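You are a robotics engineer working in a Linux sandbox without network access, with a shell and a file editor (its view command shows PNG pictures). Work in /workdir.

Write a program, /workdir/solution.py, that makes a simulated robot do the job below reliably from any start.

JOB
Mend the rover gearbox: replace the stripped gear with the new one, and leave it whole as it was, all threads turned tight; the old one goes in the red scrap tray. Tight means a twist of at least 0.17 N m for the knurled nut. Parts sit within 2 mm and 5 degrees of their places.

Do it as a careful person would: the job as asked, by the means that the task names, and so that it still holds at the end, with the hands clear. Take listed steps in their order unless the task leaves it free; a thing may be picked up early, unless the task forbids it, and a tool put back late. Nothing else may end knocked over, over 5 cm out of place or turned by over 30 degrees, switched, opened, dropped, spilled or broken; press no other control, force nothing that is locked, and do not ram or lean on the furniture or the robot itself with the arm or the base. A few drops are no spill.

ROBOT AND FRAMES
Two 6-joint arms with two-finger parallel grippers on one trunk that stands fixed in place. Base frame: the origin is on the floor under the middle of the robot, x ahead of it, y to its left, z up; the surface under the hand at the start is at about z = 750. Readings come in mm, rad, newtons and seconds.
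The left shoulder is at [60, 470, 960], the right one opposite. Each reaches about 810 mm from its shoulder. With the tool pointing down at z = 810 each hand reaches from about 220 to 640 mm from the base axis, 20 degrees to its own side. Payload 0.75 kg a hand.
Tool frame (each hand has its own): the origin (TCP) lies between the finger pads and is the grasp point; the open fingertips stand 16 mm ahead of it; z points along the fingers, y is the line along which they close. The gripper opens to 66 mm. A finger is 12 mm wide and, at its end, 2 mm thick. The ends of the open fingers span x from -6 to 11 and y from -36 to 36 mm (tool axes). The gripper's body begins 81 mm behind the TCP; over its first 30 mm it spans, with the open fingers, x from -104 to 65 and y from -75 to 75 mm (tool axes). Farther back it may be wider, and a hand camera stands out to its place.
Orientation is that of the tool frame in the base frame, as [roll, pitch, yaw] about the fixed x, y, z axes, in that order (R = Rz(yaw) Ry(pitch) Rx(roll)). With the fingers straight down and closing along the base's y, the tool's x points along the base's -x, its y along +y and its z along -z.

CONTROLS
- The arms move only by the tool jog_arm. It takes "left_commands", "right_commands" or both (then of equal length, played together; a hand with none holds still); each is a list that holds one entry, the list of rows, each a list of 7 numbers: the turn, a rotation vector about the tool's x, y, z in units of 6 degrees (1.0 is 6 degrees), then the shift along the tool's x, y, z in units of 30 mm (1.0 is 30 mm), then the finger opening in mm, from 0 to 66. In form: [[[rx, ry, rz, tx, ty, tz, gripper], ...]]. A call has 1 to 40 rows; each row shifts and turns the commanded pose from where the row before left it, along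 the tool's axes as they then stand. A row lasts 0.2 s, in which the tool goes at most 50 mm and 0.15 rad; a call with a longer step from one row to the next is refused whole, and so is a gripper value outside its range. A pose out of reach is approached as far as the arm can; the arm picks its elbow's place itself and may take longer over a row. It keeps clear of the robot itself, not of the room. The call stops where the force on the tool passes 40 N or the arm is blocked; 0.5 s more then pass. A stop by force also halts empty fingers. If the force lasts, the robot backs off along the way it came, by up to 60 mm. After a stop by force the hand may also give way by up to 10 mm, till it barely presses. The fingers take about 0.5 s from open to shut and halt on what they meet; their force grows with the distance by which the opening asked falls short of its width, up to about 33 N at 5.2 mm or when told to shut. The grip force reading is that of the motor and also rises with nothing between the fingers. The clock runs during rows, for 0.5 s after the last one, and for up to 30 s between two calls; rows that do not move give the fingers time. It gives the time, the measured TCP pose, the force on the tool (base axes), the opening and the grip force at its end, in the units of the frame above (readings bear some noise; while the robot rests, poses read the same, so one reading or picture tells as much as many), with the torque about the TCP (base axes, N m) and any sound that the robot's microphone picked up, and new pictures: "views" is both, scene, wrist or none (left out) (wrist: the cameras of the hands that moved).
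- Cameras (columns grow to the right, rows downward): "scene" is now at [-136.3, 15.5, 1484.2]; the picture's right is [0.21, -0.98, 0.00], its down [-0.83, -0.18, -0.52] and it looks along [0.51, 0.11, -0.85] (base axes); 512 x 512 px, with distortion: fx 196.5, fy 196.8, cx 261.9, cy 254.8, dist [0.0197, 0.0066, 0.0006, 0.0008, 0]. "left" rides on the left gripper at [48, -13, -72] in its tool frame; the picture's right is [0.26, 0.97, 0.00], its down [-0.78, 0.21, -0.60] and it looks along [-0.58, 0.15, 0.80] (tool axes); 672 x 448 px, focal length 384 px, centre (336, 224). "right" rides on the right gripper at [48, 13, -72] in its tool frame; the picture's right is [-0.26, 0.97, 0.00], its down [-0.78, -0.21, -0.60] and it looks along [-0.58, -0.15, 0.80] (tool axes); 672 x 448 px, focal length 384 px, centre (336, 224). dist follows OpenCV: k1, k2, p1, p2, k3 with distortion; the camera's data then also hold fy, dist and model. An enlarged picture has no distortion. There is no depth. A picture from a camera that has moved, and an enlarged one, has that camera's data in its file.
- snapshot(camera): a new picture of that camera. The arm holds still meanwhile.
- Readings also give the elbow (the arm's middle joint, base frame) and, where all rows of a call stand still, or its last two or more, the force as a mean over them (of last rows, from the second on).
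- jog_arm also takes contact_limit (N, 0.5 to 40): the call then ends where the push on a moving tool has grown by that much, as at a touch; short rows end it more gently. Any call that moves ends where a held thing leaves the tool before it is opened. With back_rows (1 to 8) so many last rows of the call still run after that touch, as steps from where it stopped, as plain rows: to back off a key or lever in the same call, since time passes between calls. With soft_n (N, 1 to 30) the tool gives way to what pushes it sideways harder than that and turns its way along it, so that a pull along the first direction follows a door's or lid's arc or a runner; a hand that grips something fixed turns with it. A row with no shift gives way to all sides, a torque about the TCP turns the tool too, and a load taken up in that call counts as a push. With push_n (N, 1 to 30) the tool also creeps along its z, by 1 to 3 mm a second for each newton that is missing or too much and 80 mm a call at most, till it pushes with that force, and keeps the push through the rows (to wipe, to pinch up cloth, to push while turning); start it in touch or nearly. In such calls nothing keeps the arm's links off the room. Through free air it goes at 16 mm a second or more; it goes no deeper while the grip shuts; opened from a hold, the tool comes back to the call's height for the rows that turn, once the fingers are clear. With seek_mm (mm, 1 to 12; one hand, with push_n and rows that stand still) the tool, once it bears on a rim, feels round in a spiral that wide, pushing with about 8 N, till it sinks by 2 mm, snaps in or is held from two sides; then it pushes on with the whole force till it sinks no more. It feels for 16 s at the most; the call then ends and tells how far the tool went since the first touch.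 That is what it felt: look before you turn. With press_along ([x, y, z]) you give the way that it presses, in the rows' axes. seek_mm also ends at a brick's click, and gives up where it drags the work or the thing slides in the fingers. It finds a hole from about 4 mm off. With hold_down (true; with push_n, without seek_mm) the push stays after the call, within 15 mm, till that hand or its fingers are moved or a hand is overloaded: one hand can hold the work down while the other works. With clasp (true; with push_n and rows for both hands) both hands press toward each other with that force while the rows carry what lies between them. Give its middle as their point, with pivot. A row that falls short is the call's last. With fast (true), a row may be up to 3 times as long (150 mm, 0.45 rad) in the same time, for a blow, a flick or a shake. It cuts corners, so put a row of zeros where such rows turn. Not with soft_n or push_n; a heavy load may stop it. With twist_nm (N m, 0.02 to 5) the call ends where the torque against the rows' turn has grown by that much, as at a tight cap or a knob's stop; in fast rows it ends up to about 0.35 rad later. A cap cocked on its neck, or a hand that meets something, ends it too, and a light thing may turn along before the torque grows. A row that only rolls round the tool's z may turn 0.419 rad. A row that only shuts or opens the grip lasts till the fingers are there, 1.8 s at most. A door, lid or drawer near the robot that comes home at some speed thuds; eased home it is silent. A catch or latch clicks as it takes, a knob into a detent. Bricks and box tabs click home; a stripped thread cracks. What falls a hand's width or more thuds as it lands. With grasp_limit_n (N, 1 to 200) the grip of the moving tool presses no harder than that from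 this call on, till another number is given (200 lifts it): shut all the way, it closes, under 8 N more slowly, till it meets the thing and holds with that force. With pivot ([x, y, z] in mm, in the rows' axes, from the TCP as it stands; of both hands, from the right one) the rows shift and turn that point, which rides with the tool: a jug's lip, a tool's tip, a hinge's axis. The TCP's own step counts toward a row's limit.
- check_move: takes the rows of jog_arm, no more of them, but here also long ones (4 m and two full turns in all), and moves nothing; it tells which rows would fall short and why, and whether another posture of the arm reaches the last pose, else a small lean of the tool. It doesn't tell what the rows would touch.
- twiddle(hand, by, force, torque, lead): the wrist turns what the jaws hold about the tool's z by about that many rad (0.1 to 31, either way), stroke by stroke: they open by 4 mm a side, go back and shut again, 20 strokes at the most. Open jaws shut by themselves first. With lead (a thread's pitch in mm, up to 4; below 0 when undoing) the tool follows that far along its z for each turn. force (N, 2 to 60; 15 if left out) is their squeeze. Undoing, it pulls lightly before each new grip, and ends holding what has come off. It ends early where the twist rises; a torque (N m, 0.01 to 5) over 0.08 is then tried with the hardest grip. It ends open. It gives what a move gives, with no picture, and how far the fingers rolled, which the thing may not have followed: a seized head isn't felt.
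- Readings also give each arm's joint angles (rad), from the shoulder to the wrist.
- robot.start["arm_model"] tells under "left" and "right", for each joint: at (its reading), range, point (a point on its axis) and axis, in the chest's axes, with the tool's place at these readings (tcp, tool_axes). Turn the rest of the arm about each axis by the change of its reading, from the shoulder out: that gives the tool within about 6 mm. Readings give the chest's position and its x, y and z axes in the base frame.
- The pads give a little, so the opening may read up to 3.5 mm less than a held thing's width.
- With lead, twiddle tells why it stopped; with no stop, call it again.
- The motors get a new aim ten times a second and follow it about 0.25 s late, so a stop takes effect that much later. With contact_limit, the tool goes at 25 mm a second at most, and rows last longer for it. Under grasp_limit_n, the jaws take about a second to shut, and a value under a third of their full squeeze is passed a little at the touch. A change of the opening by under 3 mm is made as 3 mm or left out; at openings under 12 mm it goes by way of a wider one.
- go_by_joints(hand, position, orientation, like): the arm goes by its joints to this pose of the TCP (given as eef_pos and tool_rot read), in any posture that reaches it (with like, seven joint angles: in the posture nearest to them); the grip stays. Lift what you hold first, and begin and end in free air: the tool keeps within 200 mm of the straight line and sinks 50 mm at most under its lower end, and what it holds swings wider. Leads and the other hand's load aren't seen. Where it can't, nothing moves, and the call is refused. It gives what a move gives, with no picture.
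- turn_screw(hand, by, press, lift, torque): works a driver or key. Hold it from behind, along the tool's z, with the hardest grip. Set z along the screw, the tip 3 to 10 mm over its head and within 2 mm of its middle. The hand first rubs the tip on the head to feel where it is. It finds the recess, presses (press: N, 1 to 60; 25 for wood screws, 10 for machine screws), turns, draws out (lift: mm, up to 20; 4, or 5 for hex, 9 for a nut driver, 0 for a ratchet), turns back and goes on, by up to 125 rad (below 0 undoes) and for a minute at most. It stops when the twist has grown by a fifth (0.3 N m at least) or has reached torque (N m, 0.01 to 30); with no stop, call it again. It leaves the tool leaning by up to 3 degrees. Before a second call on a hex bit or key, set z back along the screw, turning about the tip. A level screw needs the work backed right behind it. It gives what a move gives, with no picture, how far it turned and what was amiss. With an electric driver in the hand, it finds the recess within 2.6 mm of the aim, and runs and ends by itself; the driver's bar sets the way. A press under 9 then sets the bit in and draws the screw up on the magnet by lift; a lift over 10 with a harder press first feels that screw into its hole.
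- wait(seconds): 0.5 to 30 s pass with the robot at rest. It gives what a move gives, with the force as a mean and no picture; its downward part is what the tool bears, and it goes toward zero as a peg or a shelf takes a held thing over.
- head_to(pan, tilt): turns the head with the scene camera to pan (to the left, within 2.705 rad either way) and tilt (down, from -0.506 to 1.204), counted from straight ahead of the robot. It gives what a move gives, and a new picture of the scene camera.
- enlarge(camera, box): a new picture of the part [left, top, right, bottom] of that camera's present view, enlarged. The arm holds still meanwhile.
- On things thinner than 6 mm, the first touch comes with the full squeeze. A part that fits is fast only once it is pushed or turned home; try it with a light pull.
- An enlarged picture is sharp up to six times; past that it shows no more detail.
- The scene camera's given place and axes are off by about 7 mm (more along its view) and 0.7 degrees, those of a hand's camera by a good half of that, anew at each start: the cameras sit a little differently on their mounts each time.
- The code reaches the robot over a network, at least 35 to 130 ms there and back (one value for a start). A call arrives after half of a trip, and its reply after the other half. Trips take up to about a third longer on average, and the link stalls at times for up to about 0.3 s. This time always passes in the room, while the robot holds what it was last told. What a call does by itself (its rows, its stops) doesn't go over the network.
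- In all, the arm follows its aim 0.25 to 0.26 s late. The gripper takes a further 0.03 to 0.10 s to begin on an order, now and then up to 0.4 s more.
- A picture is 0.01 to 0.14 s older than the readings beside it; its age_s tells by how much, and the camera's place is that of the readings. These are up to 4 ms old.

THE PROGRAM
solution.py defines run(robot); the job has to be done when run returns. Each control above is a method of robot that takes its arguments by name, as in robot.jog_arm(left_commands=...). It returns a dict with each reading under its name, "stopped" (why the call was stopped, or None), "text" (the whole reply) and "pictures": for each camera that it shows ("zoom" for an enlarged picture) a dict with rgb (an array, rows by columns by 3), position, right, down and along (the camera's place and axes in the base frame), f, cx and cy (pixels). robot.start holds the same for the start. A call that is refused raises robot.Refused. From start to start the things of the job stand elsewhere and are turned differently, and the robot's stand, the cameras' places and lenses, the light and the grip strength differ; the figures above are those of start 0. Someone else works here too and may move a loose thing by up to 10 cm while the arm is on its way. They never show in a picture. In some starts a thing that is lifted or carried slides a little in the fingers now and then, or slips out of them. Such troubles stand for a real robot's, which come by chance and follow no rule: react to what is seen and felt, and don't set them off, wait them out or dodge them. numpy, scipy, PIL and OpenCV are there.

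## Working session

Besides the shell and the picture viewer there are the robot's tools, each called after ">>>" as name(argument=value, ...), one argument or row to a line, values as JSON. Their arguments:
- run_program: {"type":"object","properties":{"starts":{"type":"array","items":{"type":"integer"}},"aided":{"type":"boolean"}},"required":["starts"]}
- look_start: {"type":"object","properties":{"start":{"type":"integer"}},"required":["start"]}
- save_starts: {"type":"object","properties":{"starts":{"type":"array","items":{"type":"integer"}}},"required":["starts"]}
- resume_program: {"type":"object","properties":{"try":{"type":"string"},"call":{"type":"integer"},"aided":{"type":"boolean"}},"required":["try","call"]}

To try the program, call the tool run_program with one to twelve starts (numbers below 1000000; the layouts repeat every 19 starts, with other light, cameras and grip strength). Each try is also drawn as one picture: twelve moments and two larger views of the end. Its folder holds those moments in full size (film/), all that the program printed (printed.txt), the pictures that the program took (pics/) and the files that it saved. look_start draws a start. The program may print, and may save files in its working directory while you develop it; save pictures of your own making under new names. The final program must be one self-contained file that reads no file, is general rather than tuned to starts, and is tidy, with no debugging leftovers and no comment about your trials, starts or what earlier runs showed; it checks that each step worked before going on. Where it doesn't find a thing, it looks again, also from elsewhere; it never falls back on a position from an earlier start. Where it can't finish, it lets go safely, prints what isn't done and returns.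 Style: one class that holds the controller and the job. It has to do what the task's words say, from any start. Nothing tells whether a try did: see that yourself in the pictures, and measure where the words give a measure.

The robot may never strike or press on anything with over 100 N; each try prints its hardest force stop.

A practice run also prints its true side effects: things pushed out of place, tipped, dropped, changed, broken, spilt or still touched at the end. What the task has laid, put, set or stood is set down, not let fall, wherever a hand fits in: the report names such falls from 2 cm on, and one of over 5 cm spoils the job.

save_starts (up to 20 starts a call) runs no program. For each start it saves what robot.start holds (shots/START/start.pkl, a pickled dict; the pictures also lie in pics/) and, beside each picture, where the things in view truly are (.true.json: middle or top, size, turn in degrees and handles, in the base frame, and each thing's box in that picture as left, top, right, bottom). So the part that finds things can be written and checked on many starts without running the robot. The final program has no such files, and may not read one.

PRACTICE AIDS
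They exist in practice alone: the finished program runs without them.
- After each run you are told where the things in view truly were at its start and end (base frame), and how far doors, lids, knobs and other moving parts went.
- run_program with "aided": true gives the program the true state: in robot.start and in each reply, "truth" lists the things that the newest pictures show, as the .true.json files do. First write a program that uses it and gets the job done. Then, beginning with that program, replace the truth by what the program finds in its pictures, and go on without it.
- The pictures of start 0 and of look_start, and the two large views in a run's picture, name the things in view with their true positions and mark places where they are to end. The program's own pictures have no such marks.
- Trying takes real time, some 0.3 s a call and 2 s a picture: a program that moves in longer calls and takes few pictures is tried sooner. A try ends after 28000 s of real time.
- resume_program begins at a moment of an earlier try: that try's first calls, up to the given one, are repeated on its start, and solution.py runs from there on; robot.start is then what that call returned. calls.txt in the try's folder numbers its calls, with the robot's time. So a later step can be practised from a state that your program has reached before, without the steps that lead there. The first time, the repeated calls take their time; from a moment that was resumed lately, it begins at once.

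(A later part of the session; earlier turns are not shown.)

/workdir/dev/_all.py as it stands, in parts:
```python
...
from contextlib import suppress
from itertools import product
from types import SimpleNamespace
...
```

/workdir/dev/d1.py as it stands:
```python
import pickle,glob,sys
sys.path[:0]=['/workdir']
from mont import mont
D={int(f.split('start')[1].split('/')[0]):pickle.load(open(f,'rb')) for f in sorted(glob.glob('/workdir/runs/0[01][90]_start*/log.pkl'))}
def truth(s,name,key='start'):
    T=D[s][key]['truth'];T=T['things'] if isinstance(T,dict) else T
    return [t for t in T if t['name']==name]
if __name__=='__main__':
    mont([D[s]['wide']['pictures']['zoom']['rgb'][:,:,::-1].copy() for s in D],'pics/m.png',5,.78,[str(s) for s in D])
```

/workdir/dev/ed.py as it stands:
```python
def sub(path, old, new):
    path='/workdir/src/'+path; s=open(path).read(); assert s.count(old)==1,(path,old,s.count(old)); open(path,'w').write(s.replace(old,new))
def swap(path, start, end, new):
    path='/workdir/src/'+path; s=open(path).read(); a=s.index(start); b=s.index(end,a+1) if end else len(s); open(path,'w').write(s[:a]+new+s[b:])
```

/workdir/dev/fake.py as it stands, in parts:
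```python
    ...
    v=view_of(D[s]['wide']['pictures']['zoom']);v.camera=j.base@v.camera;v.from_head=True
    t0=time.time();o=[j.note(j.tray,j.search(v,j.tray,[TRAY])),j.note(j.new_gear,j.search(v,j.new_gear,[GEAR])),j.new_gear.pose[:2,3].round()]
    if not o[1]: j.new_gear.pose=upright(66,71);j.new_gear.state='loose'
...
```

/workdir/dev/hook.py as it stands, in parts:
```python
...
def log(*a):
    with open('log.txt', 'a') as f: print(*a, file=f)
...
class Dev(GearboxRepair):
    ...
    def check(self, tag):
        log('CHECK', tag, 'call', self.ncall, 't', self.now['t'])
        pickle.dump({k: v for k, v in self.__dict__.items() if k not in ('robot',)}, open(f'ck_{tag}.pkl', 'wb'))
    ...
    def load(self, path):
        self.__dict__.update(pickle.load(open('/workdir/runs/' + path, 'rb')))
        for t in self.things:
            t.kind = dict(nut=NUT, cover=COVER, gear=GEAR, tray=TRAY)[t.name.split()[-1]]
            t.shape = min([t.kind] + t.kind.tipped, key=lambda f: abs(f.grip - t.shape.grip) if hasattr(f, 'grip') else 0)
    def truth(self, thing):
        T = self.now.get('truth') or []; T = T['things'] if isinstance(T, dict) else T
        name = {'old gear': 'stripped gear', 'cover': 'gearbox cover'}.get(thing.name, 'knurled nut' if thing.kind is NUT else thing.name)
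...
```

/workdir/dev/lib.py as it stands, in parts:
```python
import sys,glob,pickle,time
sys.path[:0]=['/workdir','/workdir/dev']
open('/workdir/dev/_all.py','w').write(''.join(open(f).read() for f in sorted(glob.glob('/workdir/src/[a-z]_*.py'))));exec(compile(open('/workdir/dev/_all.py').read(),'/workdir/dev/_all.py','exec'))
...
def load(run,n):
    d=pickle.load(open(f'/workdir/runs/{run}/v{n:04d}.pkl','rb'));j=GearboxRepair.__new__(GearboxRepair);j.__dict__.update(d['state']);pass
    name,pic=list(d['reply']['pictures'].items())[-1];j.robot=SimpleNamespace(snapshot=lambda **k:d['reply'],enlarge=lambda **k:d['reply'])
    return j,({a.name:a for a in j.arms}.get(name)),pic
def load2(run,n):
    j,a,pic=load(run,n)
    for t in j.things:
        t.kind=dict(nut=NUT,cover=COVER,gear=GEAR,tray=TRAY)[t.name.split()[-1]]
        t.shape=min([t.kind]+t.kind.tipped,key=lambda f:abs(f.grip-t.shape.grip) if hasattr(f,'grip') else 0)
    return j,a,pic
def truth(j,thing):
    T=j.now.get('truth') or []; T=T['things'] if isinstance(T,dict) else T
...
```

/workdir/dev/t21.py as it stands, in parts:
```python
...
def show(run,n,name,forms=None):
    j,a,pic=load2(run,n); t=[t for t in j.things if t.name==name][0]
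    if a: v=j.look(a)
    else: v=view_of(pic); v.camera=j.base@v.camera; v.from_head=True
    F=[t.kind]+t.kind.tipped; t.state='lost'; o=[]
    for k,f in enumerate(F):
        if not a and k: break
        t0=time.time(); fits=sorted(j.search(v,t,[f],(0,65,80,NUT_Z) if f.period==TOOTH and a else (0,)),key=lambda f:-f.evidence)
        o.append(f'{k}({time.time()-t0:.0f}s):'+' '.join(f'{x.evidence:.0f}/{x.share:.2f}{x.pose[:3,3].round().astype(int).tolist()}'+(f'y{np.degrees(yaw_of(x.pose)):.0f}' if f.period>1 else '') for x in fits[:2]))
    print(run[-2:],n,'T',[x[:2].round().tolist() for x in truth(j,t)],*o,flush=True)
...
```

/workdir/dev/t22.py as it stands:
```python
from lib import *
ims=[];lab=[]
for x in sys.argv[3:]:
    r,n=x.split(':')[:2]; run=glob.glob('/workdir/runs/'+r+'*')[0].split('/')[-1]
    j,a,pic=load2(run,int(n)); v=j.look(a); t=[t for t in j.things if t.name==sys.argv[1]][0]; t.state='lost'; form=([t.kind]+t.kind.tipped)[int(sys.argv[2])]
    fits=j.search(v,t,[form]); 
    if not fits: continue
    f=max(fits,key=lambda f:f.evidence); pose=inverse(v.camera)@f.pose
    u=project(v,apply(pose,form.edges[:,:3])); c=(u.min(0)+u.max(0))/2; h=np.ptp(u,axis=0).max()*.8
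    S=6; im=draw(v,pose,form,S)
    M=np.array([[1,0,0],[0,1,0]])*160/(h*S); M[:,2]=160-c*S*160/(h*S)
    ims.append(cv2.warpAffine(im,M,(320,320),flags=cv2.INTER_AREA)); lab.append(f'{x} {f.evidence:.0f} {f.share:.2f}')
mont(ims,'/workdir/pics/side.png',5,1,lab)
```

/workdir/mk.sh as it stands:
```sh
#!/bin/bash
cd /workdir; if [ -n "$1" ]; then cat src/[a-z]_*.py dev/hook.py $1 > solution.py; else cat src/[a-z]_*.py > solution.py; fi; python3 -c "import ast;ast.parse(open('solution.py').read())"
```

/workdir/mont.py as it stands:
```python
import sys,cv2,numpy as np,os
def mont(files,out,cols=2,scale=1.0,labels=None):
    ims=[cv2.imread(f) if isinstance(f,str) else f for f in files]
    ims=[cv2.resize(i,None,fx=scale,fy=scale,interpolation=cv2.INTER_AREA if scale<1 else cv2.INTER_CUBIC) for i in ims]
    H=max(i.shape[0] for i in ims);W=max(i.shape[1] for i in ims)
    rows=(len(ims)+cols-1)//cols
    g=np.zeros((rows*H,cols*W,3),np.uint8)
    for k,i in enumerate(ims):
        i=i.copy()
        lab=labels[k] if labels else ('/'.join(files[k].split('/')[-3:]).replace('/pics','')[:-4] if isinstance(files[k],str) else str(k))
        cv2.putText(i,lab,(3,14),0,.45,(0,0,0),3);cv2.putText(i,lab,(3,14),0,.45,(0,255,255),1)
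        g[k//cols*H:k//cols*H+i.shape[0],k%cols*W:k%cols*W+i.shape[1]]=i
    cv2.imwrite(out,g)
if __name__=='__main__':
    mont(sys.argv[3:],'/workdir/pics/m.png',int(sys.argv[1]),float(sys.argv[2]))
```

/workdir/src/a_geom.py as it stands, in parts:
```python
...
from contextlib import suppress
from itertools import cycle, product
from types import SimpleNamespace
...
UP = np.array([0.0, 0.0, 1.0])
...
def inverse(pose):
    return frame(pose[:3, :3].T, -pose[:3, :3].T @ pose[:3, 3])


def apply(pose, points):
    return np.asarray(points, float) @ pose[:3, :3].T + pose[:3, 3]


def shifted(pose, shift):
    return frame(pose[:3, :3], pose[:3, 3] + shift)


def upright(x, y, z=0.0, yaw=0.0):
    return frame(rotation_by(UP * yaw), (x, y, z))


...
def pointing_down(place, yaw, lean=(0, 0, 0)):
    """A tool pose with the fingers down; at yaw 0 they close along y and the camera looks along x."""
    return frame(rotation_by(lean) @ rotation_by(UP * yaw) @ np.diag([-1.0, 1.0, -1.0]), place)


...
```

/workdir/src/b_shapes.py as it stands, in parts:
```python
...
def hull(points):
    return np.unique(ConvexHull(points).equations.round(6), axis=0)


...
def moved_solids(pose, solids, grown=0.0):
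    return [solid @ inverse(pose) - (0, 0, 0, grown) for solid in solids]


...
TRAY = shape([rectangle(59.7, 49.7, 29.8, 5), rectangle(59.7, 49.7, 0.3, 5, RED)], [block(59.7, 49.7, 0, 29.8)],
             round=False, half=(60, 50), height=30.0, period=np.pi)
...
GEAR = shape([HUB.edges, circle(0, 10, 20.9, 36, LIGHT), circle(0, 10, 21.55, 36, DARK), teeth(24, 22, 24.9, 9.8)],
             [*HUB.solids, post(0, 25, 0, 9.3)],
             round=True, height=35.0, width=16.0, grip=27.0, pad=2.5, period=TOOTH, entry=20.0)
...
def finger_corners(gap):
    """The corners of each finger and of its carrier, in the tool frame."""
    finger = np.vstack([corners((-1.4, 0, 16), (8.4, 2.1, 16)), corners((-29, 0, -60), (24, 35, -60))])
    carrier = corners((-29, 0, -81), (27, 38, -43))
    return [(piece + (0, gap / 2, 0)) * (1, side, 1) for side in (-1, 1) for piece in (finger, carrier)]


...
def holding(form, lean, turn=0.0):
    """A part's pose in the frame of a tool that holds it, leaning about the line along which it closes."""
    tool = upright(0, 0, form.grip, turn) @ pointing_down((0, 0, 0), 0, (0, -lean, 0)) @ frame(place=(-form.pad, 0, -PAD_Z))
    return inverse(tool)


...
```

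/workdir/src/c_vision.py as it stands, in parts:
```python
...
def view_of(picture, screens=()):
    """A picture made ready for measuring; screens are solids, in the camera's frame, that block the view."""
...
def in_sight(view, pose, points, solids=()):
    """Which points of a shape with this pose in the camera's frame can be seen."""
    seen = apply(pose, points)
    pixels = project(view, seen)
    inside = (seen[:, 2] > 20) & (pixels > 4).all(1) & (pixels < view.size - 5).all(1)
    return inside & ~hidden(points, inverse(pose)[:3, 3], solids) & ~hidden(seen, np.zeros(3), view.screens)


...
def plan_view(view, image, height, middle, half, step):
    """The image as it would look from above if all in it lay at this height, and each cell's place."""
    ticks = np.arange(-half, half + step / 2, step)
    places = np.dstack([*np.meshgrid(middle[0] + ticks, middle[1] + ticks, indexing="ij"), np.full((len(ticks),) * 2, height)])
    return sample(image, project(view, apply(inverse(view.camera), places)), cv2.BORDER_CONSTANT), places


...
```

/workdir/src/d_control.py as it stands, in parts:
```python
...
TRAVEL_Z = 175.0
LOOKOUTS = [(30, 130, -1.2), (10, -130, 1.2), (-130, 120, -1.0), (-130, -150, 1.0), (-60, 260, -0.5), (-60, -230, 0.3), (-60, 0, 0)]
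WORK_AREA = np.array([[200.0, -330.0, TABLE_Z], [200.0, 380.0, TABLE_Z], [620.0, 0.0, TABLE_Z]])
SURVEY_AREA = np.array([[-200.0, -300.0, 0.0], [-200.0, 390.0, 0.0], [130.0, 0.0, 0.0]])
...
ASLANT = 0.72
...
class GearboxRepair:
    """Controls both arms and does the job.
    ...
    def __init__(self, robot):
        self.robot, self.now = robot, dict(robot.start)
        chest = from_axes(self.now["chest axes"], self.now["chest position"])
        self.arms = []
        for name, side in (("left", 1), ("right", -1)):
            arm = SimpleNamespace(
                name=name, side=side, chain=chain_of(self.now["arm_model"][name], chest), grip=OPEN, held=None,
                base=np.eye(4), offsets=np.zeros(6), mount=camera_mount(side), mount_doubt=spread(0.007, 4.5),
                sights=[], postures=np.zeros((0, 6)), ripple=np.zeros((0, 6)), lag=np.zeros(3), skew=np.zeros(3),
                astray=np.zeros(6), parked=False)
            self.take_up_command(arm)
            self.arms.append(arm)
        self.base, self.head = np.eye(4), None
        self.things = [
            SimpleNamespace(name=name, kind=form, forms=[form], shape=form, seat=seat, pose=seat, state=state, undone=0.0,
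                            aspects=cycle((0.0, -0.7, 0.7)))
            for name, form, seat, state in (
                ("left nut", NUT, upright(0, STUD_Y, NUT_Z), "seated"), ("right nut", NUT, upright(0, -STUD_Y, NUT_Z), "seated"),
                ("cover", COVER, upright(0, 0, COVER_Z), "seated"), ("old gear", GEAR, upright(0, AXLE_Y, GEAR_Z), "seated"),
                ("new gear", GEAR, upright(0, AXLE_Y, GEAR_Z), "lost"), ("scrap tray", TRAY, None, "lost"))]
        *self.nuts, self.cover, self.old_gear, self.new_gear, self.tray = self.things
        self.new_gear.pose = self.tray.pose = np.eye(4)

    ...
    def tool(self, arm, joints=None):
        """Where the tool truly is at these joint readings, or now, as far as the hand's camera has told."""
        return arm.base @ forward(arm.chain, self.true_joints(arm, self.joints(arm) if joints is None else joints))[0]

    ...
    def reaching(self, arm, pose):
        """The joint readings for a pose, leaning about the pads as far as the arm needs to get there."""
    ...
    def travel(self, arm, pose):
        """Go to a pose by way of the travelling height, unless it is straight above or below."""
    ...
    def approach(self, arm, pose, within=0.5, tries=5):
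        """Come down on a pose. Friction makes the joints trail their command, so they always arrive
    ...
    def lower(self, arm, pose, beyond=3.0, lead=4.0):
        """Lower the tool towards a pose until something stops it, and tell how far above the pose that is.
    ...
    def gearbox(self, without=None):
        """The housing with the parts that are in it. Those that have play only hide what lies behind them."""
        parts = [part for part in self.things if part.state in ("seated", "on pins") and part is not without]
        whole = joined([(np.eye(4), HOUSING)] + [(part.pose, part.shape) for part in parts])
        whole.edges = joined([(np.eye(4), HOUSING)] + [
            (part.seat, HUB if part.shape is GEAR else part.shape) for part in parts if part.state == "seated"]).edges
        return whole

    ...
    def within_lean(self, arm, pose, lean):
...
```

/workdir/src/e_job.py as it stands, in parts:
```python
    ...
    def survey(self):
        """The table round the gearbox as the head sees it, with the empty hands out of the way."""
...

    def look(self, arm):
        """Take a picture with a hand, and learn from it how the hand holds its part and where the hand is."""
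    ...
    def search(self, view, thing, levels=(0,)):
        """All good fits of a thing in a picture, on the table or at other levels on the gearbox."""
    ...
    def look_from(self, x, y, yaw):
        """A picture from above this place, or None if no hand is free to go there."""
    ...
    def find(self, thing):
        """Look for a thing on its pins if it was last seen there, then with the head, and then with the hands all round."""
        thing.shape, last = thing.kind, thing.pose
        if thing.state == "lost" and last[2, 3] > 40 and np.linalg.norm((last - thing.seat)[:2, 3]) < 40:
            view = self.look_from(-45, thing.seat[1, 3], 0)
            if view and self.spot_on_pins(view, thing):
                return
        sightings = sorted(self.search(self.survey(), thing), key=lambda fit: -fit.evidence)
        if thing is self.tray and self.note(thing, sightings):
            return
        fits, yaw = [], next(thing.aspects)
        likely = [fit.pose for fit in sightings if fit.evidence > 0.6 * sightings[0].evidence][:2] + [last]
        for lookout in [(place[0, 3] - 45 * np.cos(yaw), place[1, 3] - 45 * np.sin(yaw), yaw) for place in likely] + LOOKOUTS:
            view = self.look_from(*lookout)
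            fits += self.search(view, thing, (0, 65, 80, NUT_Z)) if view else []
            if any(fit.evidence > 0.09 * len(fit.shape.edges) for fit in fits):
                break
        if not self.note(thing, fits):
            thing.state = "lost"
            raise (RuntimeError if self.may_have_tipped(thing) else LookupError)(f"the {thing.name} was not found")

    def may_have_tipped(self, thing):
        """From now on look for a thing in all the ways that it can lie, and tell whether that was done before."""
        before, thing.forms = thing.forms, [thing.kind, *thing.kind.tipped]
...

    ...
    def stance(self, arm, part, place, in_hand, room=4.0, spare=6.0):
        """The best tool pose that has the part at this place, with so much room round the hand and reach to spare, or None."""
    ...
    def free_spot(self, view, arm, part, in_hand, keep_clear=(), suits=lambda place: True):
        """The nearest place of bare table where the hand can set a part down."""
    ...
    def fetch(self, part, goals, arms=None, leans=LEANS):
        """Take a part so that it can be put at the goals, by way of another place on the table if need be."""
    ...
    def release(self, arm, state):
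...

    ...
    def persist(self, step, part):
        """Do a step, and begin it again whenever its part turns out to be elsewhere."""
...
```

```bash
cd /workdir/dev && cp -r ../src ../src_old6 && cat > /tmp/ed1.py <<'EOF'
import sys; sys.path.insert(0,'/workdir/dev')
from ed import *
sub('a_geom.py','from itertools import cycle, product','from itertools import product')
sub('d_control.py','''            SimpleNamespace(name=name, kind=form, forms=[form], shape=form, seat=seat, pose=seat, state=state, undone=0.0,
                            aspects=cycle((0.0, -0.7, 0.7)))
''','''            SimpleNamespace(name=name, kind=form, forms=[form], shape=form, seat=seat, pose=seat, state=state, undone=0.0, searches=0)
''')
sub('e_job.py','''        fits, yaw = [], next(thing.aspects)
''','''        fits, yaw = [], (0.0, -0.7, 0.7)[thing.searches % 3]
        thing.searches += 1
''')
sub('e_job.py','''            thing.state = "lost"
            raise (RuntimeError if self.may_have_tipped(thing) else LookupError)(f"the {thing.name} was not found")
''','''            thing.state = "lost"
            if self.may_have_tipped(thing):
                raise RuntimeError(f"the {thing.name} was not found")
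            self.find(thing)
''')
EOF
python3 /tmp/ed1.py
python3 - <<'EOF'
import re
p='/workdir/dev/hook.py'; s=open(p).read()
s=s.replace('''if hasattr(f, 'grip') else 0)
    def truth''','''if hasattr(f, 'grip') else 0)
            t.forms = [t.kind] + t.kind.tipped * (len(getattr(t, 'forms', [])) > 1); t.searches = getattr(t, 'searches', 0)
    def truth''')
open(p,'w').write(s)
p='/workdir/dev/lib.py'; s=open(p).read()
s=s.replace('''if hasattr(f,'grip') else 0)
''','''if hasattr(f,'grip') else 0)
        t.forms=[t.kind]+t.kind.tipped*(len(getattr(t,'forms',[]))>1); t.searches=getattr(t,'searches',0)
''')
open(p,'w').write(s)
p='/workdir/dev/t21.py'; s=open(p).read()
s=s.replace("t0=time.time(); fits=sorted(j.search(v,t,[f],","t.forms=[f]; t0=time.time(); fits=sorted(j.search(v,t,")
open(p,'w').write(s)
p='/workdir/dev/t22.py'; s=open(p).read()
s=s.replace("fits=j.search(v,t,[form]); ","t.forms=[form]; fits=j.search(v,t)")
open(p,'w').write(s)
p='/workdir/dev/fake.py'; s=open(p).read()
s=s.replace("j.search(v,j.tray,[TRAY])","j.search(v,j.tray)").replace("j.search(v,j.new_gear,[GEAR])","j.search(v,j.new_gear)")
open(p,'w').write(s)
EOF
export OMP_NUM_THREADS=1 OPENBLAS_NUM_THREADS=1
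ls ../runs/020_start52/*.pkl | head -30
(python3 t21.py 020_start52 "left nut" 378 380 382 384 386 > /tmp/a.txt 2>&1 &  python3 fake.py > /tmp/b.txt 2>&1; wait); cat /tmp/a.txt /tmp/b.txt
```

```text
../runs/020_start52/ck_after.pkl
../runs/020_start52/v0353.pkl
../runs/020_start52/v0355.pkl
../runs/020_start52/v0357.pkl
../runs/020_start52/v0359.pkl
../runs/020_start52/v0362.pkl
../runs/020_start52/v0366.pkl
../runs/020_start52/v0378.pkl
../runs/020_start52/v0380.pkl
../runs/020_start52/v0382.pkl
../runs/020_start52/v0384.pkl
../runs/020_start52/v0386.pkl
../runs/020_start52/v0388.pkl
52 378 T [[-87.0, 173.0], [-86.0, 346.0]] 0(1s): 1(1s): 2(9s):35/0.47[-86, 173, 0]y-175 35/0.47[-86, 173, 0]y-174
52 380 T [[-87.0, 173.0], [-86.0, 346.0]] 0(1s):7/0.33[-92, 175, 8] 1(1s): 2(9s):30/0.43[-86, 173, 0]y-175 25/0.40[-86, 173, 0]y-177
52 382 T [[-87.0, 173.0], [-86.0, 346.0]] 0(1s):7/0.33[-84, 175, -1] 5/0.31[-96, 167, -5] 1(1s):10/0.30[-89, 176, -9] 2(10s):32/0.45[-86, 172, 0]y-176
52 384 T [[-87.0, 173.0], [-86.0, 346.0]] 0(0s): 1(0s): 2(10s):
52 386 T [[-87.0, 173.0], [-86.0, 346.0]] 0(1s):11/0.37[-92, 170, 3] 1(1s):19/0.36[-93, 170, 1] 2(10s):38/0.47[-84, 171, 0]y-175
0 True True [ -42. -245.] l 0 [-116.  154.] l 0.0 -2.9 [-104.   10.] l 0.0 -2.9 [-32. 286.] [-116.  166.] ('l', 0, -45) ('r', 21, 46) 4.6
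1 True True [-146. -153.] l 0 [-80. 214.] l 0.0 -2.9 [ 16. 322.] l 0.0 -2.9 [-104.   70.] [-80. 214.] ('r', 3, 60) ('r', 3, -175) 3.9
2 True True [-92.  68.] l 6 [-116.  226.] l 0.0 -2.9 [-164.   10.] r 4.6 -2.9 [-152. -110.] [-116.  226.] ('r', 19, 45) ('l', 9, -36) 3.5
3 True True [-88.  10.] l 0 [-116.  166.] l 0.0 -2.9 [-32. 286.] l 0.0 -2.9 [-140.  -62.] [-116.  166.] ('r', 21, 60) ('l', 0, -20) 4.7
4 True True [-90. -34.] l 0 [-92. 202.] l 0.0 -2.9 [  4. 310.] l 0.0 -2.9 [-104.   70.] [-80. 214.] ('r', 3, 60) ('l', 0, -21) 3.4
5 True True [-71.  38.] l 0 [-80. 202.] l 0.0 -2.9 [ 16. 310.] l 0.0 -2.9 [-104.  -26.] [-80. 202.] ('r', 3, 60) ('l', 0, 1) 4.3
6 True False [0. 0.] l 0 [-116.  154.] l 0.0 -2.9 [-104.   -2.] l 0.0 -2.9 [-128.  -74.] [-116.  154.] ('l', 19, -45) ('l', 0, 180) 4.3
7 True True [-121.   65.] l 0 [-80. 214.] l 0.0 -2.9 [-164.  154.] l 5.3 -2.9 [-164.  226.] [-80. 214.] ('l', 11, -45) ('l', 0, -90) 4.3
8 True True [-92. -31.] l 0 [-68. 214.] l 0.0 -2.9 [ 28. 322.] l 0.0 -2.9 [ -92. -122.] [-68. 214.] ('r', 3, 60) ('l', 0, -24) 7.1
9 True True [-115.  -53.] l 0 [-128.  106.] l 0.0 -2.9 [-44. 154.] l 0.0 -2.9 [-152. -134.] [-128.  106.] ('l', 10, -30) ('l', 0, -172) 4.1
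10 True True [-148.    8.] l 6 [-116.  166.] l 0.0 -2.9 [-92. 322.] r 4.6 -2.9 [-140.  -86.] [-116.  166.] ('r', 19, 45) ('l', 9, -58) 4.4
11 True True [-88. -38.] l 0 [-116.  154.] l 0.0 -2.9 [-140. -110.] l 0.0 -2.9 [-152.   10.] [-116.  154.] ('r', 21, 60) ('l', 0, -12) 5.1
12 True True [-50. 132.] l 0 [-140.  154.] l 0.0 -2.9 [-44. 286.] r 0.0 -2.9 [-104. -122.] [-140.  154.] ('r', 10, 60) ('l', 0, -48) 3.6
13 True True [-123.  -44.] l 0 [-116.  154.] l 0.0 -2.9 [-32. 286.] l 0.0 -2.9 [ 52. 310.] [-116.  154.] ('l', 17, -45) ('l', 0, -95) 3.5
14 True True [-90.  42.] l 0 [-152.  178.] l 0.0 -2.9 [-68. 154.] l 0.0 -2.9 [-68. 274.] [-152.  178.] ('l', 6, -45) ('l', 0, -15) 3.4
15 True True [-75. -38.] l 0 [-116.  154.] l 0.0 -2.9 [-20. 298.] l 5.3 -2.9 [-152.   10.] [-116.  154.] ('l', 27, -45) ('l', 0, -7) 4.8
16 True True [-97.  43.] l 0 [-80. 202.] l 0.0 -2.9 [-128.  -38.] l 0.0 -2.9 [-128. -122.] [-80. 202.] ('l', 20, -45) ('l', 0, -27) 5.3
17 True True [-147.   30.] l 0 [-92. 226.] l 0.0 -2.9 [  4. 334.] r 0.0 -2.9 [-104.  -98.] [-92. 226.] ('r', 0, 60) ('r', 0, -3) 3.4
18 True True [ -95. -222.] l 6 [-116.  154.] l 0.0 -2.9 [-104.   -2.] r 4.6 -2.9 [-104. -134.] [-116.  154.] ('r', 19, 45) ('r', 19, 38) 3.6
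```

```bash
cd /workdir/dev && export OMP_NUM_THREADS=1 OPENBLAS_NUM_THREADS=1 && cat > t24.py <<'EOF'
from lib import *
from d1 import *
s=list(D)[0]
ims=[];lab=[]
L=eval(sys.argv[1]) if len(sys.argv)>1 else LOOKOUTS
for c in [(420,95),(370,45),(470,45),(470,195),(370,-5),(470,95)]:
    j=GearboxRepair(SimpleNamespace(start=D[s]['start']));j.base=inverse(upright(c[0],c[1],750))
    for a in j.arms:a.base=j.base;a.sights=[0,0]
    P=np.mgrid[-300:140:5,-400:450:5].reshape(2,-1).T;P=np.c_[P,np.full(len(P),14.)];best=np.full(len(P),999.);ok=[]
    for x,y,yaw in L:
        pose=pointing_down((x,y,195),yaw)
        arms=[a for a in sorted(j.arms,key=lambda e:np.linalg.norm(apply(j.base,e.chain.shoulder)[:2]-(x,y))) if j.within_lean(a,pose,.45)]
        ok.append(arms[0].name[0] if arms else '-')
        if not arms: continue
        a=arms[0]
        try: t=j.tool(a,j.reaching(a,pose))
        except RuntimeError: ok[-1]='X'; continue
        cam=t@a.mount
        v=SimpleNamespace(f=384,centre=np.array([336,224]),size=np.array([672,448]),screens=moved_solids(inverse(a.mount),[hull(p) for p in finger_corners(66)],1.))
        m=in_sight(v,inverse(cam),P,j.gearbox().solids)
        d=np.linalg.norm(P-cam[:3,3],axis=1); best=np.where(m,np.minimum(best,d),best)
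    im=np.zeros((len(P),3),np.uint8); im[best<480]=(0,120,200); im[best<400]=(0,200,200); im[best<330]=(0,200,0)
    im[P[:,0]+c[0]<180]//=3
    im=im.reshape(88,170,3)[::-1,::-1]; ims.append(cv2.resize(im,None,fx=3,fy=3,interpolation=cv2.INTER_NEAREST)); lab.append(str(c)+''.join(ok))
mont(ims,'/workdir/pics/m.png',3,1,lab)
EOF
python3 t24.py
```

```text
(no output)
```

View /workdir/pics/m.png

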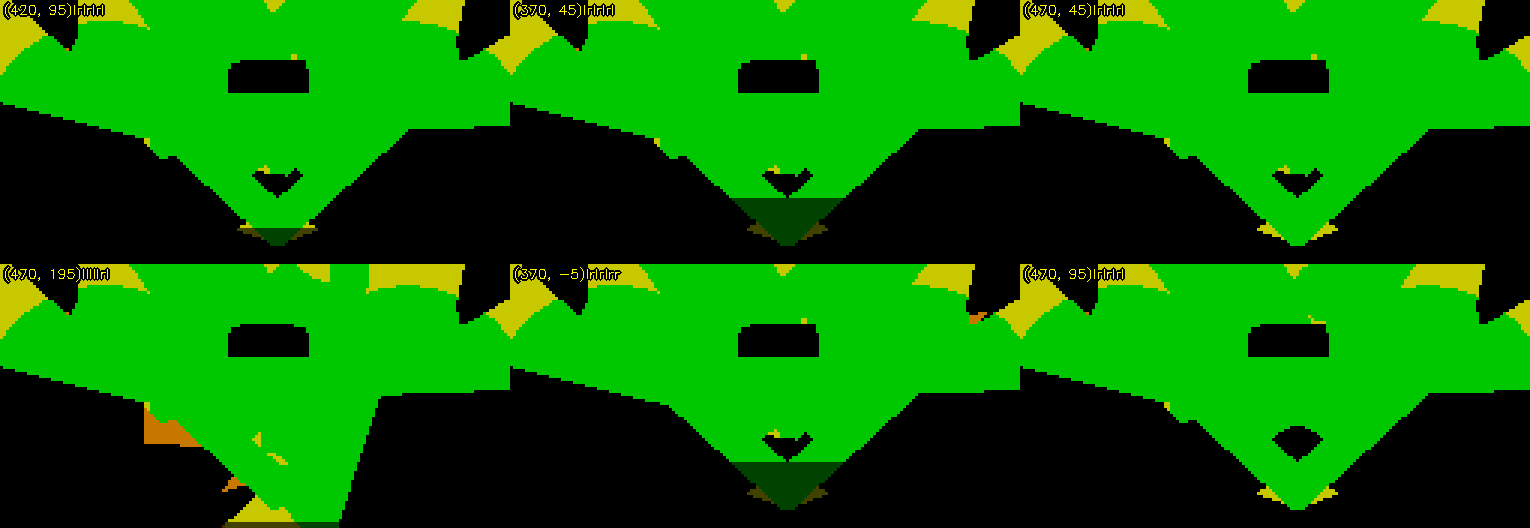

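```bash
cd /workdir/dev && export OMP_NUM_THREADS=1 OPENBLAS_NUM_THREADS=1 && cat > t25.py <<'EOF'
from lib import *
from d1 import *
ims=[];lab=[]
for s in D:
    if s%19 not in (0,1,2,9,17,7): continue
    j=GearboxRepair(SimpleNamespace(start=D[s]['start']))
    v=view_of(D[s]['start']['pictures']['scene'])
    pl,places=plan_view(v,v.rgb,750,(400,0),700,4.)
    for x in range(0,801,100): pl[int((x+300)/4),::4]=(255,0,0)
    for y in range(-600,601,200): pl[::4,int((y+700)/4)]=(0,0,255)
    ims.append(pl[::-1,::-1,::-1].copy()[40:300]); lab.append(str(s%19))
mont(ims,'/workdir/pics/m.png',3,1.3,lab)
EOF
python3 t25.py
```

```text
(no output)
```

View /workdir/pics/m.png

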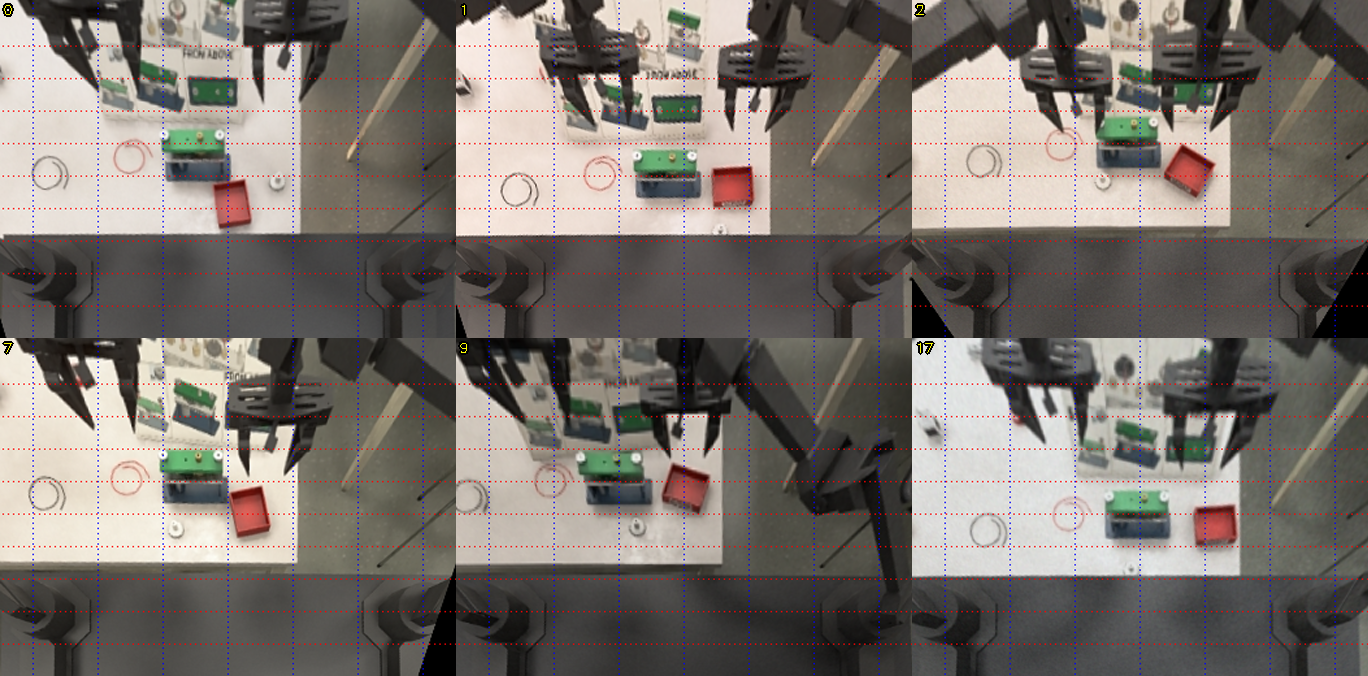

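```bash
cd /workdir/dev && export OMP_NUM_THREADS=1 OPENBLAS_NUM_THREADS=1 && sed -i 's/im\[P\[:,0\]+c\[0\]<180\]/im[(P[:,0]+c[0]<180)|(P[:,0]<-220)]/' t24.py && python3 t24.py "[(30,130,-1.2),(10,-130,1.2),(-140,130,-1.5),(-140,-100,1.5),(-140,160,1.5),(-140,-100,-1.5),(-60,260,0),(-60,-230,0),(-60,0,0)]"
```

```text
(no output)
```

View /workdir/pics/m.png

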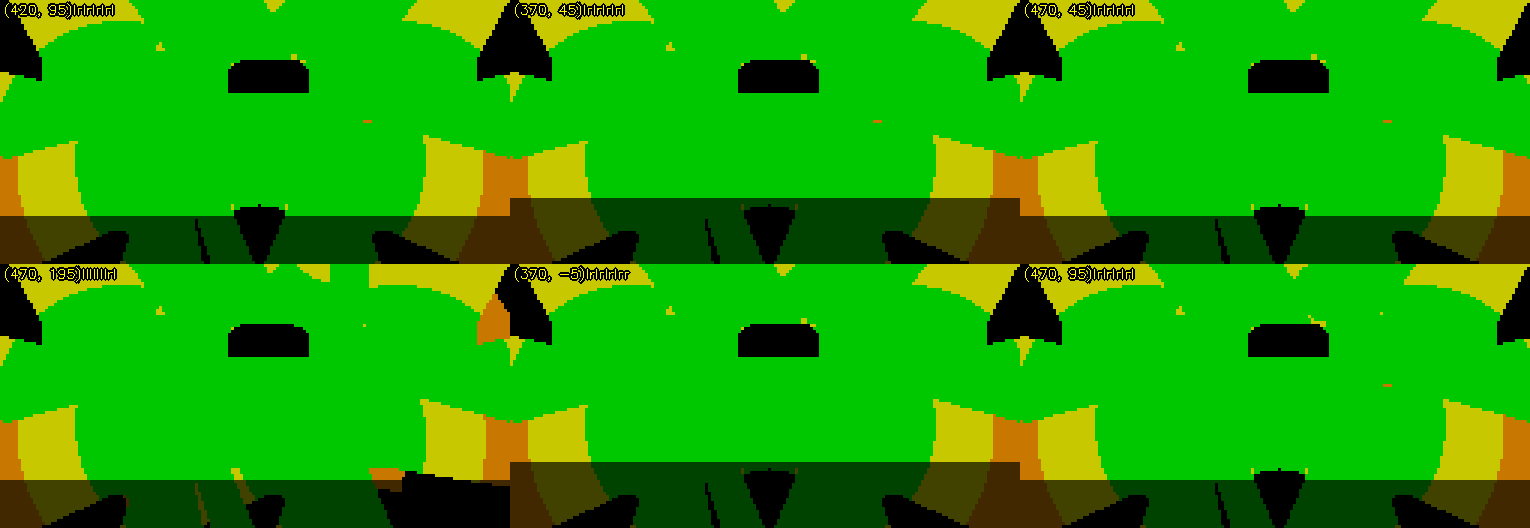

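```bash
cd /workdir/dev && cat > /tmp/ed1.py <<'EOF'
import sys; sys.path.insert(0,'/workdir/dev')
from ed import *
swap('d_control.py','LOOKOUTS = ','WORK_AREA','''LOOKOUTS = [(30, 130, -1.2), (10, -130, 1.2), (-150, 130, -1.5), (-150, -100, 1.5), (-140, 160, 1.5), (-140, -100, -1.5),
            (-60, 260, 0), (-60, -230, 0), (-60, 0, 0)]
''')
EOF
python3 /tmp/ed1.py
cat > e7.py <<'EOF'
def resume(robot, ck):
    j = Dev.__new__(Dev); j.robot = robot; j.load(ck); j.now.update({k: v for k, v in robot.start.items() if k != 'pictures'}); return j
def tour(j, t, dx=((-45,0,0),(-130,60,-.6),(-100,-110,.7),(40,-90,1.3),(-160,0,0))):
    p = t.pose[:2, 3].copy()
    for x, y, yaw in dx:
        v = j.look_from(p[0] + x, p[1] + y, yaw); log(j.ncall, 'TOUR', v is not None); j.truth(t)
    j.survey()
def run(robot):
    j = resume(robot, '019_start52/ck_screw_on_left_nut.pkl'); n = j.nuts[0]
    try:
        n.state = 'lost'; j.may_have_tipped(n); j.persist(j.screw_on, n); j.check('after')
    except Exception: log(traceback.format_exc())
EOF
cd .. && ./mk.sh dev/e7.py
```

```text
(no output)
```

>>> resume_program(
  try="019_start52",
  call=350,
  aided=true,
)

```text
start 52: the program ran to its end; ended at 1024 s after 142 calls; force stops 0; side effects: none; picture: runs/021_start52/film.png
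truly, at the start (base frame, mm): double gear middle [420.0, 110.0, 827.0], turned -90.0 degrees; new gear middle [342.0, 138.0, 767.0], turned -127.0 degrees; gearbox cover middle [420.0, 95.0, 844.0], turned -90.0 degrees; knurled nut middle [420.0, 167.0, 856.0], turned -90.0 degrees; knurled nut middle [420.0, 23.0, 856.0], turned -90.0 degrees; stripped gear middle [422.0, 75.0, 844.0], turned -90.0 degrees; red scrap tray top [361.0, -67.0, 754.0], turned 134.0 degrees; scrap tray middle [361.0, -67.0, 765.0], turned 134.0 degrees; red jumper lead middle [461.0, 296.0, 752.0]; leaflet middle [622.0, 77.0, 883.0], turned -93.0 degrees; black jumper lead middle [405.0, 540.0, 752.0]
truly, at the end (base frame, mm): double gear middle [420.0, 110.0, 827.0], turned -87.0 degrees; new gear middle [420.0, 75.0, 844.0], turned -93.0 degrees; gearbox cover middle [420.0, 96.0, 844.0], turned -90.0 degrees; knurled nut middle [420.0, 167.0, 856.0], turned -174.0 degrees; knurled nut middle [334.0, 441.0, 757.0], turned -78.0 degrees; stripped gear middle [362.0, -68.0, 771.0], turned -129.0 degrees; red scrap tray top [361.0, -67.0, 754.0], turned 134.0 degrees; red jumper lead middle [461.0, 296.0, 752.0]; leaflet middle [622.0, 77.0, 883.0], turned -93.0 degrees; scrap tray middle [361.0, -67.0, 765.0], turned 134.0 degrees; black jumper lead middle [405.0, 540.0, 752.0]
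Trying again: the left nut does not lie as it seemed to.
```

```bash
cd /workdir && dev/lg.py 021_start52 350 430 1 | grep -v ' -- ' | awk 'length<175' | head -120
```

```text
## 350 find [left nut]
353 fit left nut OK 40 0.44 [23.9,283.8,0] yaw -4.5 tilt [-0,-0]
353 fit left nut OK 28 0.43 [20.9,-88.9,0] yaw -0.3 tilt [0,0]
355 fit left nut OK 39 0.46 [21.1,288.9,-2.4] yaw 6.4 tilt [0,0]
355 fit left nut/0 OK 58 0.38 [21.6,289,-1] yaw -3.5 tilt [0,-0]
355 fit left nut/1 OK 50 0.38 [19.3,288.7,0.4] yaw 6.3 tilt [0.1,0]
355 fit left nut/1 OK 49 0.38 [19.3,288.8,0.3] yaw 16.9 tilt [0.1,0]
355 fit left nut/1 OK 49 0.33 [14.6,291.6,-0] yaw 105 tilt [-0,0.1]
355 fit left nut/1 OK 40 0.3 [19.4,287.7,-0.6] yaw 151.8 tilt [0,-0]
355 fit left nut/1 OK 43 0.32 [21.8,288.7,-0.5] yaw -162.9 tilt [-0,-0]
355 fit left nut/1 OK 40 0.3 [21.7,289.4,-0] yaw -131 tilt [-0,-0]
355 fit left nut/1 OK 43 0.33 [19.5,287.5,-0.4] yaw -34.6 tilt [-0,0]
## 355 screw_on [left nut]
## -> (left,0) 0 s
## 355 take [left,left nut,[3,0,20]]
357 fit left nut OK 37 0.41 [23.5,286.2,-5.3] yaw 6.9 tilt [-0,0]
357 fit left nut OK 37 0.41 [23.1,287.4,-2.4] yaw -6.4 tilt [-0,0]
357 fit left nut/0 OK 81 0.49 [23.5,286.3,-2.3] yaw 3.4 tilt [-0,-0]
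## raised take LookupError(the left nut does not lie as it seemed to)
## raised screw_on LookupError(the left nut does not lie as it seemed to)
## 357 turn_up [left nut]
## -> (left,41.3) 0.1 s
## 360 take [left,left nut,[-3.9,0,17.9]]
362 fit left nut/0 OK 96 0.62 [25.6,283.7,-2.4] yaw 3.4 tilt [-0.2,-0.1]
362 fit left nut OK 51 0.57 [25.5,283.6,-3.3] yaw 4.9 tilt [-0,0]
362 fit left nut/0 OK 94 0.61 [25.6,283.7,-2.3] yaw -0 tilt [-0.1,-0.1]
366 fit left nut/0 OK 111 0.73 [25,283.5,-3.1] yaw 3.4 tilt [-0,-0.1]
366 fit left nut OK 55 0.61 [24.9,283.4,-5.2] yaw -4.5 tilt [0,-0]
366 fit left nut/0 OK 112 0.74 [25,283.4,-2.8] yaw -1.5 tilt [-0,-0.1]
374 hold left nut OK 86 0.65 [3.44,-0.01,9.32] tilt [37.7,0] T[30,284,22],-132,179 [-86,346,0],-78,0
## -> [-92,154,0] 0.1 s
## -> lower -0.2
## 384 find [left nut]
387 fit left nut OK 29 0.43 [20.8,-89,0] yaw -0 tilt [0,0] T[-88,173,5],96,90 [-86,346,0],-78,0
389 fit left nut/1 OK 48 0.36 [-46.6,-242.9,-0.3] yaw 2 tilt [-0,0] T[-88,173,5],96,90 [-86,346,0],-78,0
391 fit left nut/1 OK 52 0.33 [-87.7,174,-0.2] yaw 9.6 tilt [-0,0] T[-88,173,5],96,90 [-86,346,0],-78,0
391 fit left nut/1 OK 53 0.34 [-88.1,174.5,0.6] yaw 11.3 tilt [0.1,0] T[-88,173,5],96,90 [-86,346,0],-78,0
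391 fit left nut/1 OK 74 0.46 [-86.7,173.6,-0.3] yaw -174.9 tilt [-0.1,0] T[-88,173,5],96,90 [-86,346,0],-78,0
391 fit left nut/1 OK 47 0.3 [-83.5,170.9,0.3] yaw -83.7 tilt [0,-0.1] T[-88,173,5],96,90 [-86,346,0],-78,0
## 391 turn_up [left nut]
## -> (left,41.3) 0 s
## 393 take [left,left nut,[11.3,0,19.4]]
396 fit left nut/1 OK 56 0.56 [-89.5,174.1,-1.8] yaw -174.9 tilt [0.3,0] T[-88,173,-0.6],96,90 [-86,346,-5.6],-78,0
399 fit left nut/1 OK 55 0.51 [-90.5,174,-2.4] yaw -174.1 tilt [0.1,0] T[-88,173,-0.6],96,90 [-86,346,-5.6],-78,0
407 hold left nut OK 53 0.63 [3.52,0.04,11.05] tilt [-37.4,-0.3] T[-84,171,17.4],98,89 [-86,346,-5.6],-78,0
## -> [-140,226,0] 0.2 s
## -> lower -1.9
## 416 find [left nut]
419 fit left nut OK 53 0.59 [-138.5,226,0] yaw 4.5 tilt [-0,-0] T[-138,226,0],29,0 [-86,346,0],-78,0
419 fit left nut OK 29 0.43 [20.9,-88.9,0] yaw -0.3 tilt [0,0] T[-138,226,0],29,0 [-86,346,0],-78,0
421 fit left nut OK 38 0.42 [-138.4,225.9,-0.5] yaw -0.1 tilt [0,0] T[-138,226,0],29,0 [-86,346,0],-78,0
421 fit left nut/0 OK 44 0.33 [-138,226.2,0.8] yaw -0 tilt [0,0] T[-138,226,0],29,0 [-86,346,0],-78,0
421 fit left nut/1 OK 36 0.31 [-138.5,224.4,-0.1] yaw -163 tilt [0,0] T[-138,226,0],29,0 [-86,346,0],-78,0
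421 fit left nut/1 OK 43 0.32 [-137.3,223.3,-0.1] yaw -49 tilt [0,-0.1] T[-138,226,0],29,0 [-86,346,0],-78,0
421 fit left nut/1 OK 49 0.31 [9.4,423.3,-1.8] yaw -28.8 tilt [-0,-0] T[-138,226,0],29,0 [-86,346,0],-78,0 T[-138,226,0],29,0 [-86,346,0],-78,0 T[-138,226,0],29,0 [-86,34
## 421 screw_on [left nut]
## -> (left,0) 0 s
## 421 take [left,left nut,[3,0,20]]
423 fit left nut OK 47 0.53 [-140.7,225.1,0.9] yaw -0.1 tilt [-0,0] T[-138,226,0],29,0 [-86,346,0],-78,0
423 fit left nut OK 47 0.53 [-140.8,225.1,1] yaw -0.1 tilt [-0,0] T[-138,226,0],29,0 [-86,346,0],-78,0
423 fit left nut/0 OK 51 0.42 [-140.8,225.2,4] yaw -0.3 tilt [-0,0] T[-138,226,0],29,0 [-86,346,0],-78,0
425 fit left nut OK 48 0.54 [-141,223.8,-0] yaw -0.1 tilt [0.1,-0] T[-138,226,0],29,0 [-86,346,0],-78,0
425 fit left nut OK 48 0.54 [-141,223.8,-0.1] yaw -0 tilt [0.1,-0] T[-138,226,0],29,0 [-86,346,0],-78,0
425 fit left nut/0 OK 49 0.4 [-141.1,223.8,3] yaw -0 tilt [0.1,-0] T[-138,226,0],29,0 [-86,346,0],-78,0
429 hold left nut OK 44 0.64 [3.42,0,10.4] tilt [-0.9,0.6] T[-138,224,20],28,0 [-86,346,0],-78,0
## 429 start_thread [left,left nut]
```

```bash
cd /workdir && grep CHECK runs/019_start52/log.txt && cat > dev/e8.py <<'EOF'
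def resume(robot, ck):
    j = Dev.__new__(Dev); j.robot = robot; j.load(ck); j.now.update({k: v for k, v in robot.start.items() if k != 'pictures'}); return j
def run(robot):
    j = resume(robot, '019_start52/ck_put_in_new_gear.pkl'); g = j.new_gear
    try:
        view = j.survey(); arm = j.fetch(g, [], leans=(ASLANT, -ASLANT))
        in_hand = holding(g.shape, np.copysign(ASLANT, g.in_hand[0, 2]))
        place = j.free_spot(view, arm, g, in_hand); pose = j.stance(arm, g, place, in_hand)
        j.travel(arm, shifted(pose, UP * 40)); j.approach(arm, shifted(pose, UP * 15), 3); j.lower(arm, pose, 14); j.release(arm, 'lost')
        j.may_have_tipped(g); j.check('tipped'); j.look(arm); j.truth(g)
        j.persist(j.put_in, g); j.check('after')
    except Exception: log(traceback.format_exc())
EOF
./mk.sh dev/e8.py
```

```text
CHECK take_off_left_nut call 19 t 37.6
CHECK take_off_right_nut call 78 t 167.9
CHECK take_off_cover call 169 t 351.5
CHECK scrap_old_gear call 195 t 391.3
CHECK put_in_new_gear call 250 t 476.7
CHECK put_in_cover call 294 t 553.8
CHECK screw_on_left_nut call 350 t 673.5
```

>>> resume_program(
  try="019_start52",
  call=250,
  aided=true,
)

```text
start 52: the program ran to its end; ended at 486 s after 5 calls; force stops 0; side effects: none; picture: runs/022_start52/film.png
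truly, at the start (base frame, mm): double gear middle [420.0, 110.0, 827.0], turned -90.0 degrees; new gear middle [342.0, 138.0, 767.0], turned -127.0 degrees; gearbox cover middle [420.0, 95.0, 844.0], turned -90.0 degrees; knurled nut middle [420.0, 167.0, 856.0], turned -90.0 degrees; knurled nut middle [420.0, 23.0, 856.0], turned -90.0 degrees; stripped gear middle [422.0, 75.0, 844.0], turned -90.0 degrees; red scrap tray top [361.0, -67.0, 754.0], turned 134.0 degrees; scrap tray middle [361.0, -67.0, 765.0], turned 134.0 degrees; red jumper lead middle [461.0, 296.0, 752.0]; leaflet middle [622.0, 77.0, 883.0], turned -93.0 degrees; black jumper lead middle [405.0, 540.0, 752.0]
truly, at the end (base frame, mm):
```

```bash
cd /workdir && tail -30 runs/022_start52/log.txt | cut -c1-220; dev/lg.py 019_start52 250 262 1
```

```text
251   jog3 r [-61.8, -164.8, 157.5] miss [-3.8, -6.5, -17.5] [-1.2, 0.5, -0.2] tilt [1.1, -0.9] yaw 59.7 roll -0.12 gap 35.7 F [0.2, -0.6, -1.9] -0.04 lag [-1.1, -2.8, -6.0] t 478.1
252   jog11 r [-134.8, -518.1, 258.5] miss [3.4, -2.9, -6.5] [0.8, -0.4, -0.1] tilt [1.7, -0.0] yaw -0.8 roll 0.2 gap 65.7 F [3.4, 1.3, 1.6] -0.07 lag [-1.1, -2.8, -6.0] t 480.9
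## 253 plan ['new gear', '', '', '']
##   -> ('left', 41.3) 0.1 s
## 253 take ['left', 'new gear', [20.3, 0.0, 30.3]]
254   jog21 l [-82.5, 42.8, 86.0] miss [1.1, -0.2, 2.9] [-0.2, -0.4, 0.1] tilt [38.1, -0.1] yaw 0.1 roll -2.04 gap 35.6 F [0.3, -0.3, 1.6] 0.0 lag [0.7, 1.0, -4.0] t 486.2
255  sight l OK 38 0.46 [0.66, -0.14, 0.63] [2.5, 4.4, -1.3] maha 2.5
## raised take LookupError('the new gear is not where it was')
Traceback (most recent call last):
  File "solution.py", line 1579, in run
    view = j.survey(); arm = j.fetch(g, [], leans=(ASLANT, -ASLANT))
                             ~~~~~~~^^^^^^^^^^^^^^^^^^^^^^^^^^^^^^^^
  File "solution.py", line 1163, in fetch
    self.take(arm, part, in_hand)
    ~~~~~~~~~^^^^^^^^^^^^^^^^^^^^
  File "solution.py", line 1561, in f
    try: r = inner(self, *a, **k)
             ~~~~~^^^^^^^^^^^^^^^
  File "solution.py", line 1148, in take
    self.reach_for(arm, part, in_hand)
    ~~~~~~~~~~~~~~^^^^^^^^^^^^^^^^^^^^
  File "solution.py", line 1130, in reach_for
    self.refresh(self.look(arm), part)
    ~~~~~~~~~~~~^^^^^^^^^^^^^^^^^^^^^^
  File "solution.py", line 1114, in refresh
    raise LookupError(f"the {part.name} is not where it was")
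LookupError: the new gear is not where it was

250 fit old gear OK 136 0.56 [-59.9,-162,3.5] yaw -31.2 tilt [0.2,0.1]
CHECK put_in_new_gear call 250 t 476.7
## 250 put_in [new gear]
## -> (left,0) 0.1 s
## 250 take [left,new gear,[2.5,0,37]]
254 fit new gear OK 136 0.56 [-78.3,43.7,-0.9] yaw 0.1 tilt [0.3,-0]
256 fit new gear OK 54 0.38 [-121,71.6,-0.4] yaw 10.4 tilt [0.1,-0]
## raised take LookupError(the new gear has been moved)
## raised put_in LookupError(the new gear has been moved)
## 256 find [new gear]
259 fit new gear OK 90 0.39 [-121.3,70.9,1] yaw 9.9 tilt [-0,0]
259 fit new gear -- 45 0.21 [9.9,274.2,0.6] yaw -0.5 tilt [-0,0]
259 fit new gear -- 99 0.43 [-57.2,-162.7,1.1] yaw -0.7 tilt [-0.1,0]
261 fit new gear -- 41 0.2 [-130.2,70.9,-1.1] yaw 13.9 tilt [0.1,0.1]
261 fit new gear OK 84 0.4 [-121.6,71,2.3] yaw -4.6 tilt [-0.1,-0]
261 fit new gear -- 17 0.46 [68,-2.1,5.9] yaw 0 tilt [0,0]
261 fit new gear -- 43 0.21 [-131,71,0.9] yaw -1 tilt [0.1,0]
## 261 put_in [new gear]
## -> (left,0) 0 s
## 261 take [left,new gear,[2.5,0,37]]
```

```bash
cd /workdir && cat > dev/e8.py <<'EOF'
def resume(robot, ck):
    j = Dev.__new__(Dev); j.robot = robot; j.load(ck); j.now.update({k: v for k, v in robot.start.items() if k != 'pictures'}); return j
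def run(robot):
    j = resume(robot, '019_start52/ck_put_in_new_gear.pkl'); g = j.new_gear
    def tip(g):
        view = j.survey(); arm = j.fetch(g, [], leans=(ASLANT, -ASLANT))
        in_hand = holding(g.shape, np.copysign(ASLANT, g.in_hand[0, 2]))
        place = j.free_spot(view, arm, g, in_hand); pose = j.stance(arm, g, place, in_hand)
        j.travel(arm, shifted(pose, UP * 40)); j.approach(arm, shifted(pose, UP * 15), 3); j.lower(arm, pose, 14); j.release(arm, 'lost')
        j.may_have_tipped(g); j.look(arm); j.truth(g); j.check('tipped')
    try:
        j.persist(tip, g)
        j.persist(j.put_in, g); j.check('after')
    except Exception: log(traceback.format_exc())
EOF
./mk.sh dev/e8.py
```

```text
(no output)
```

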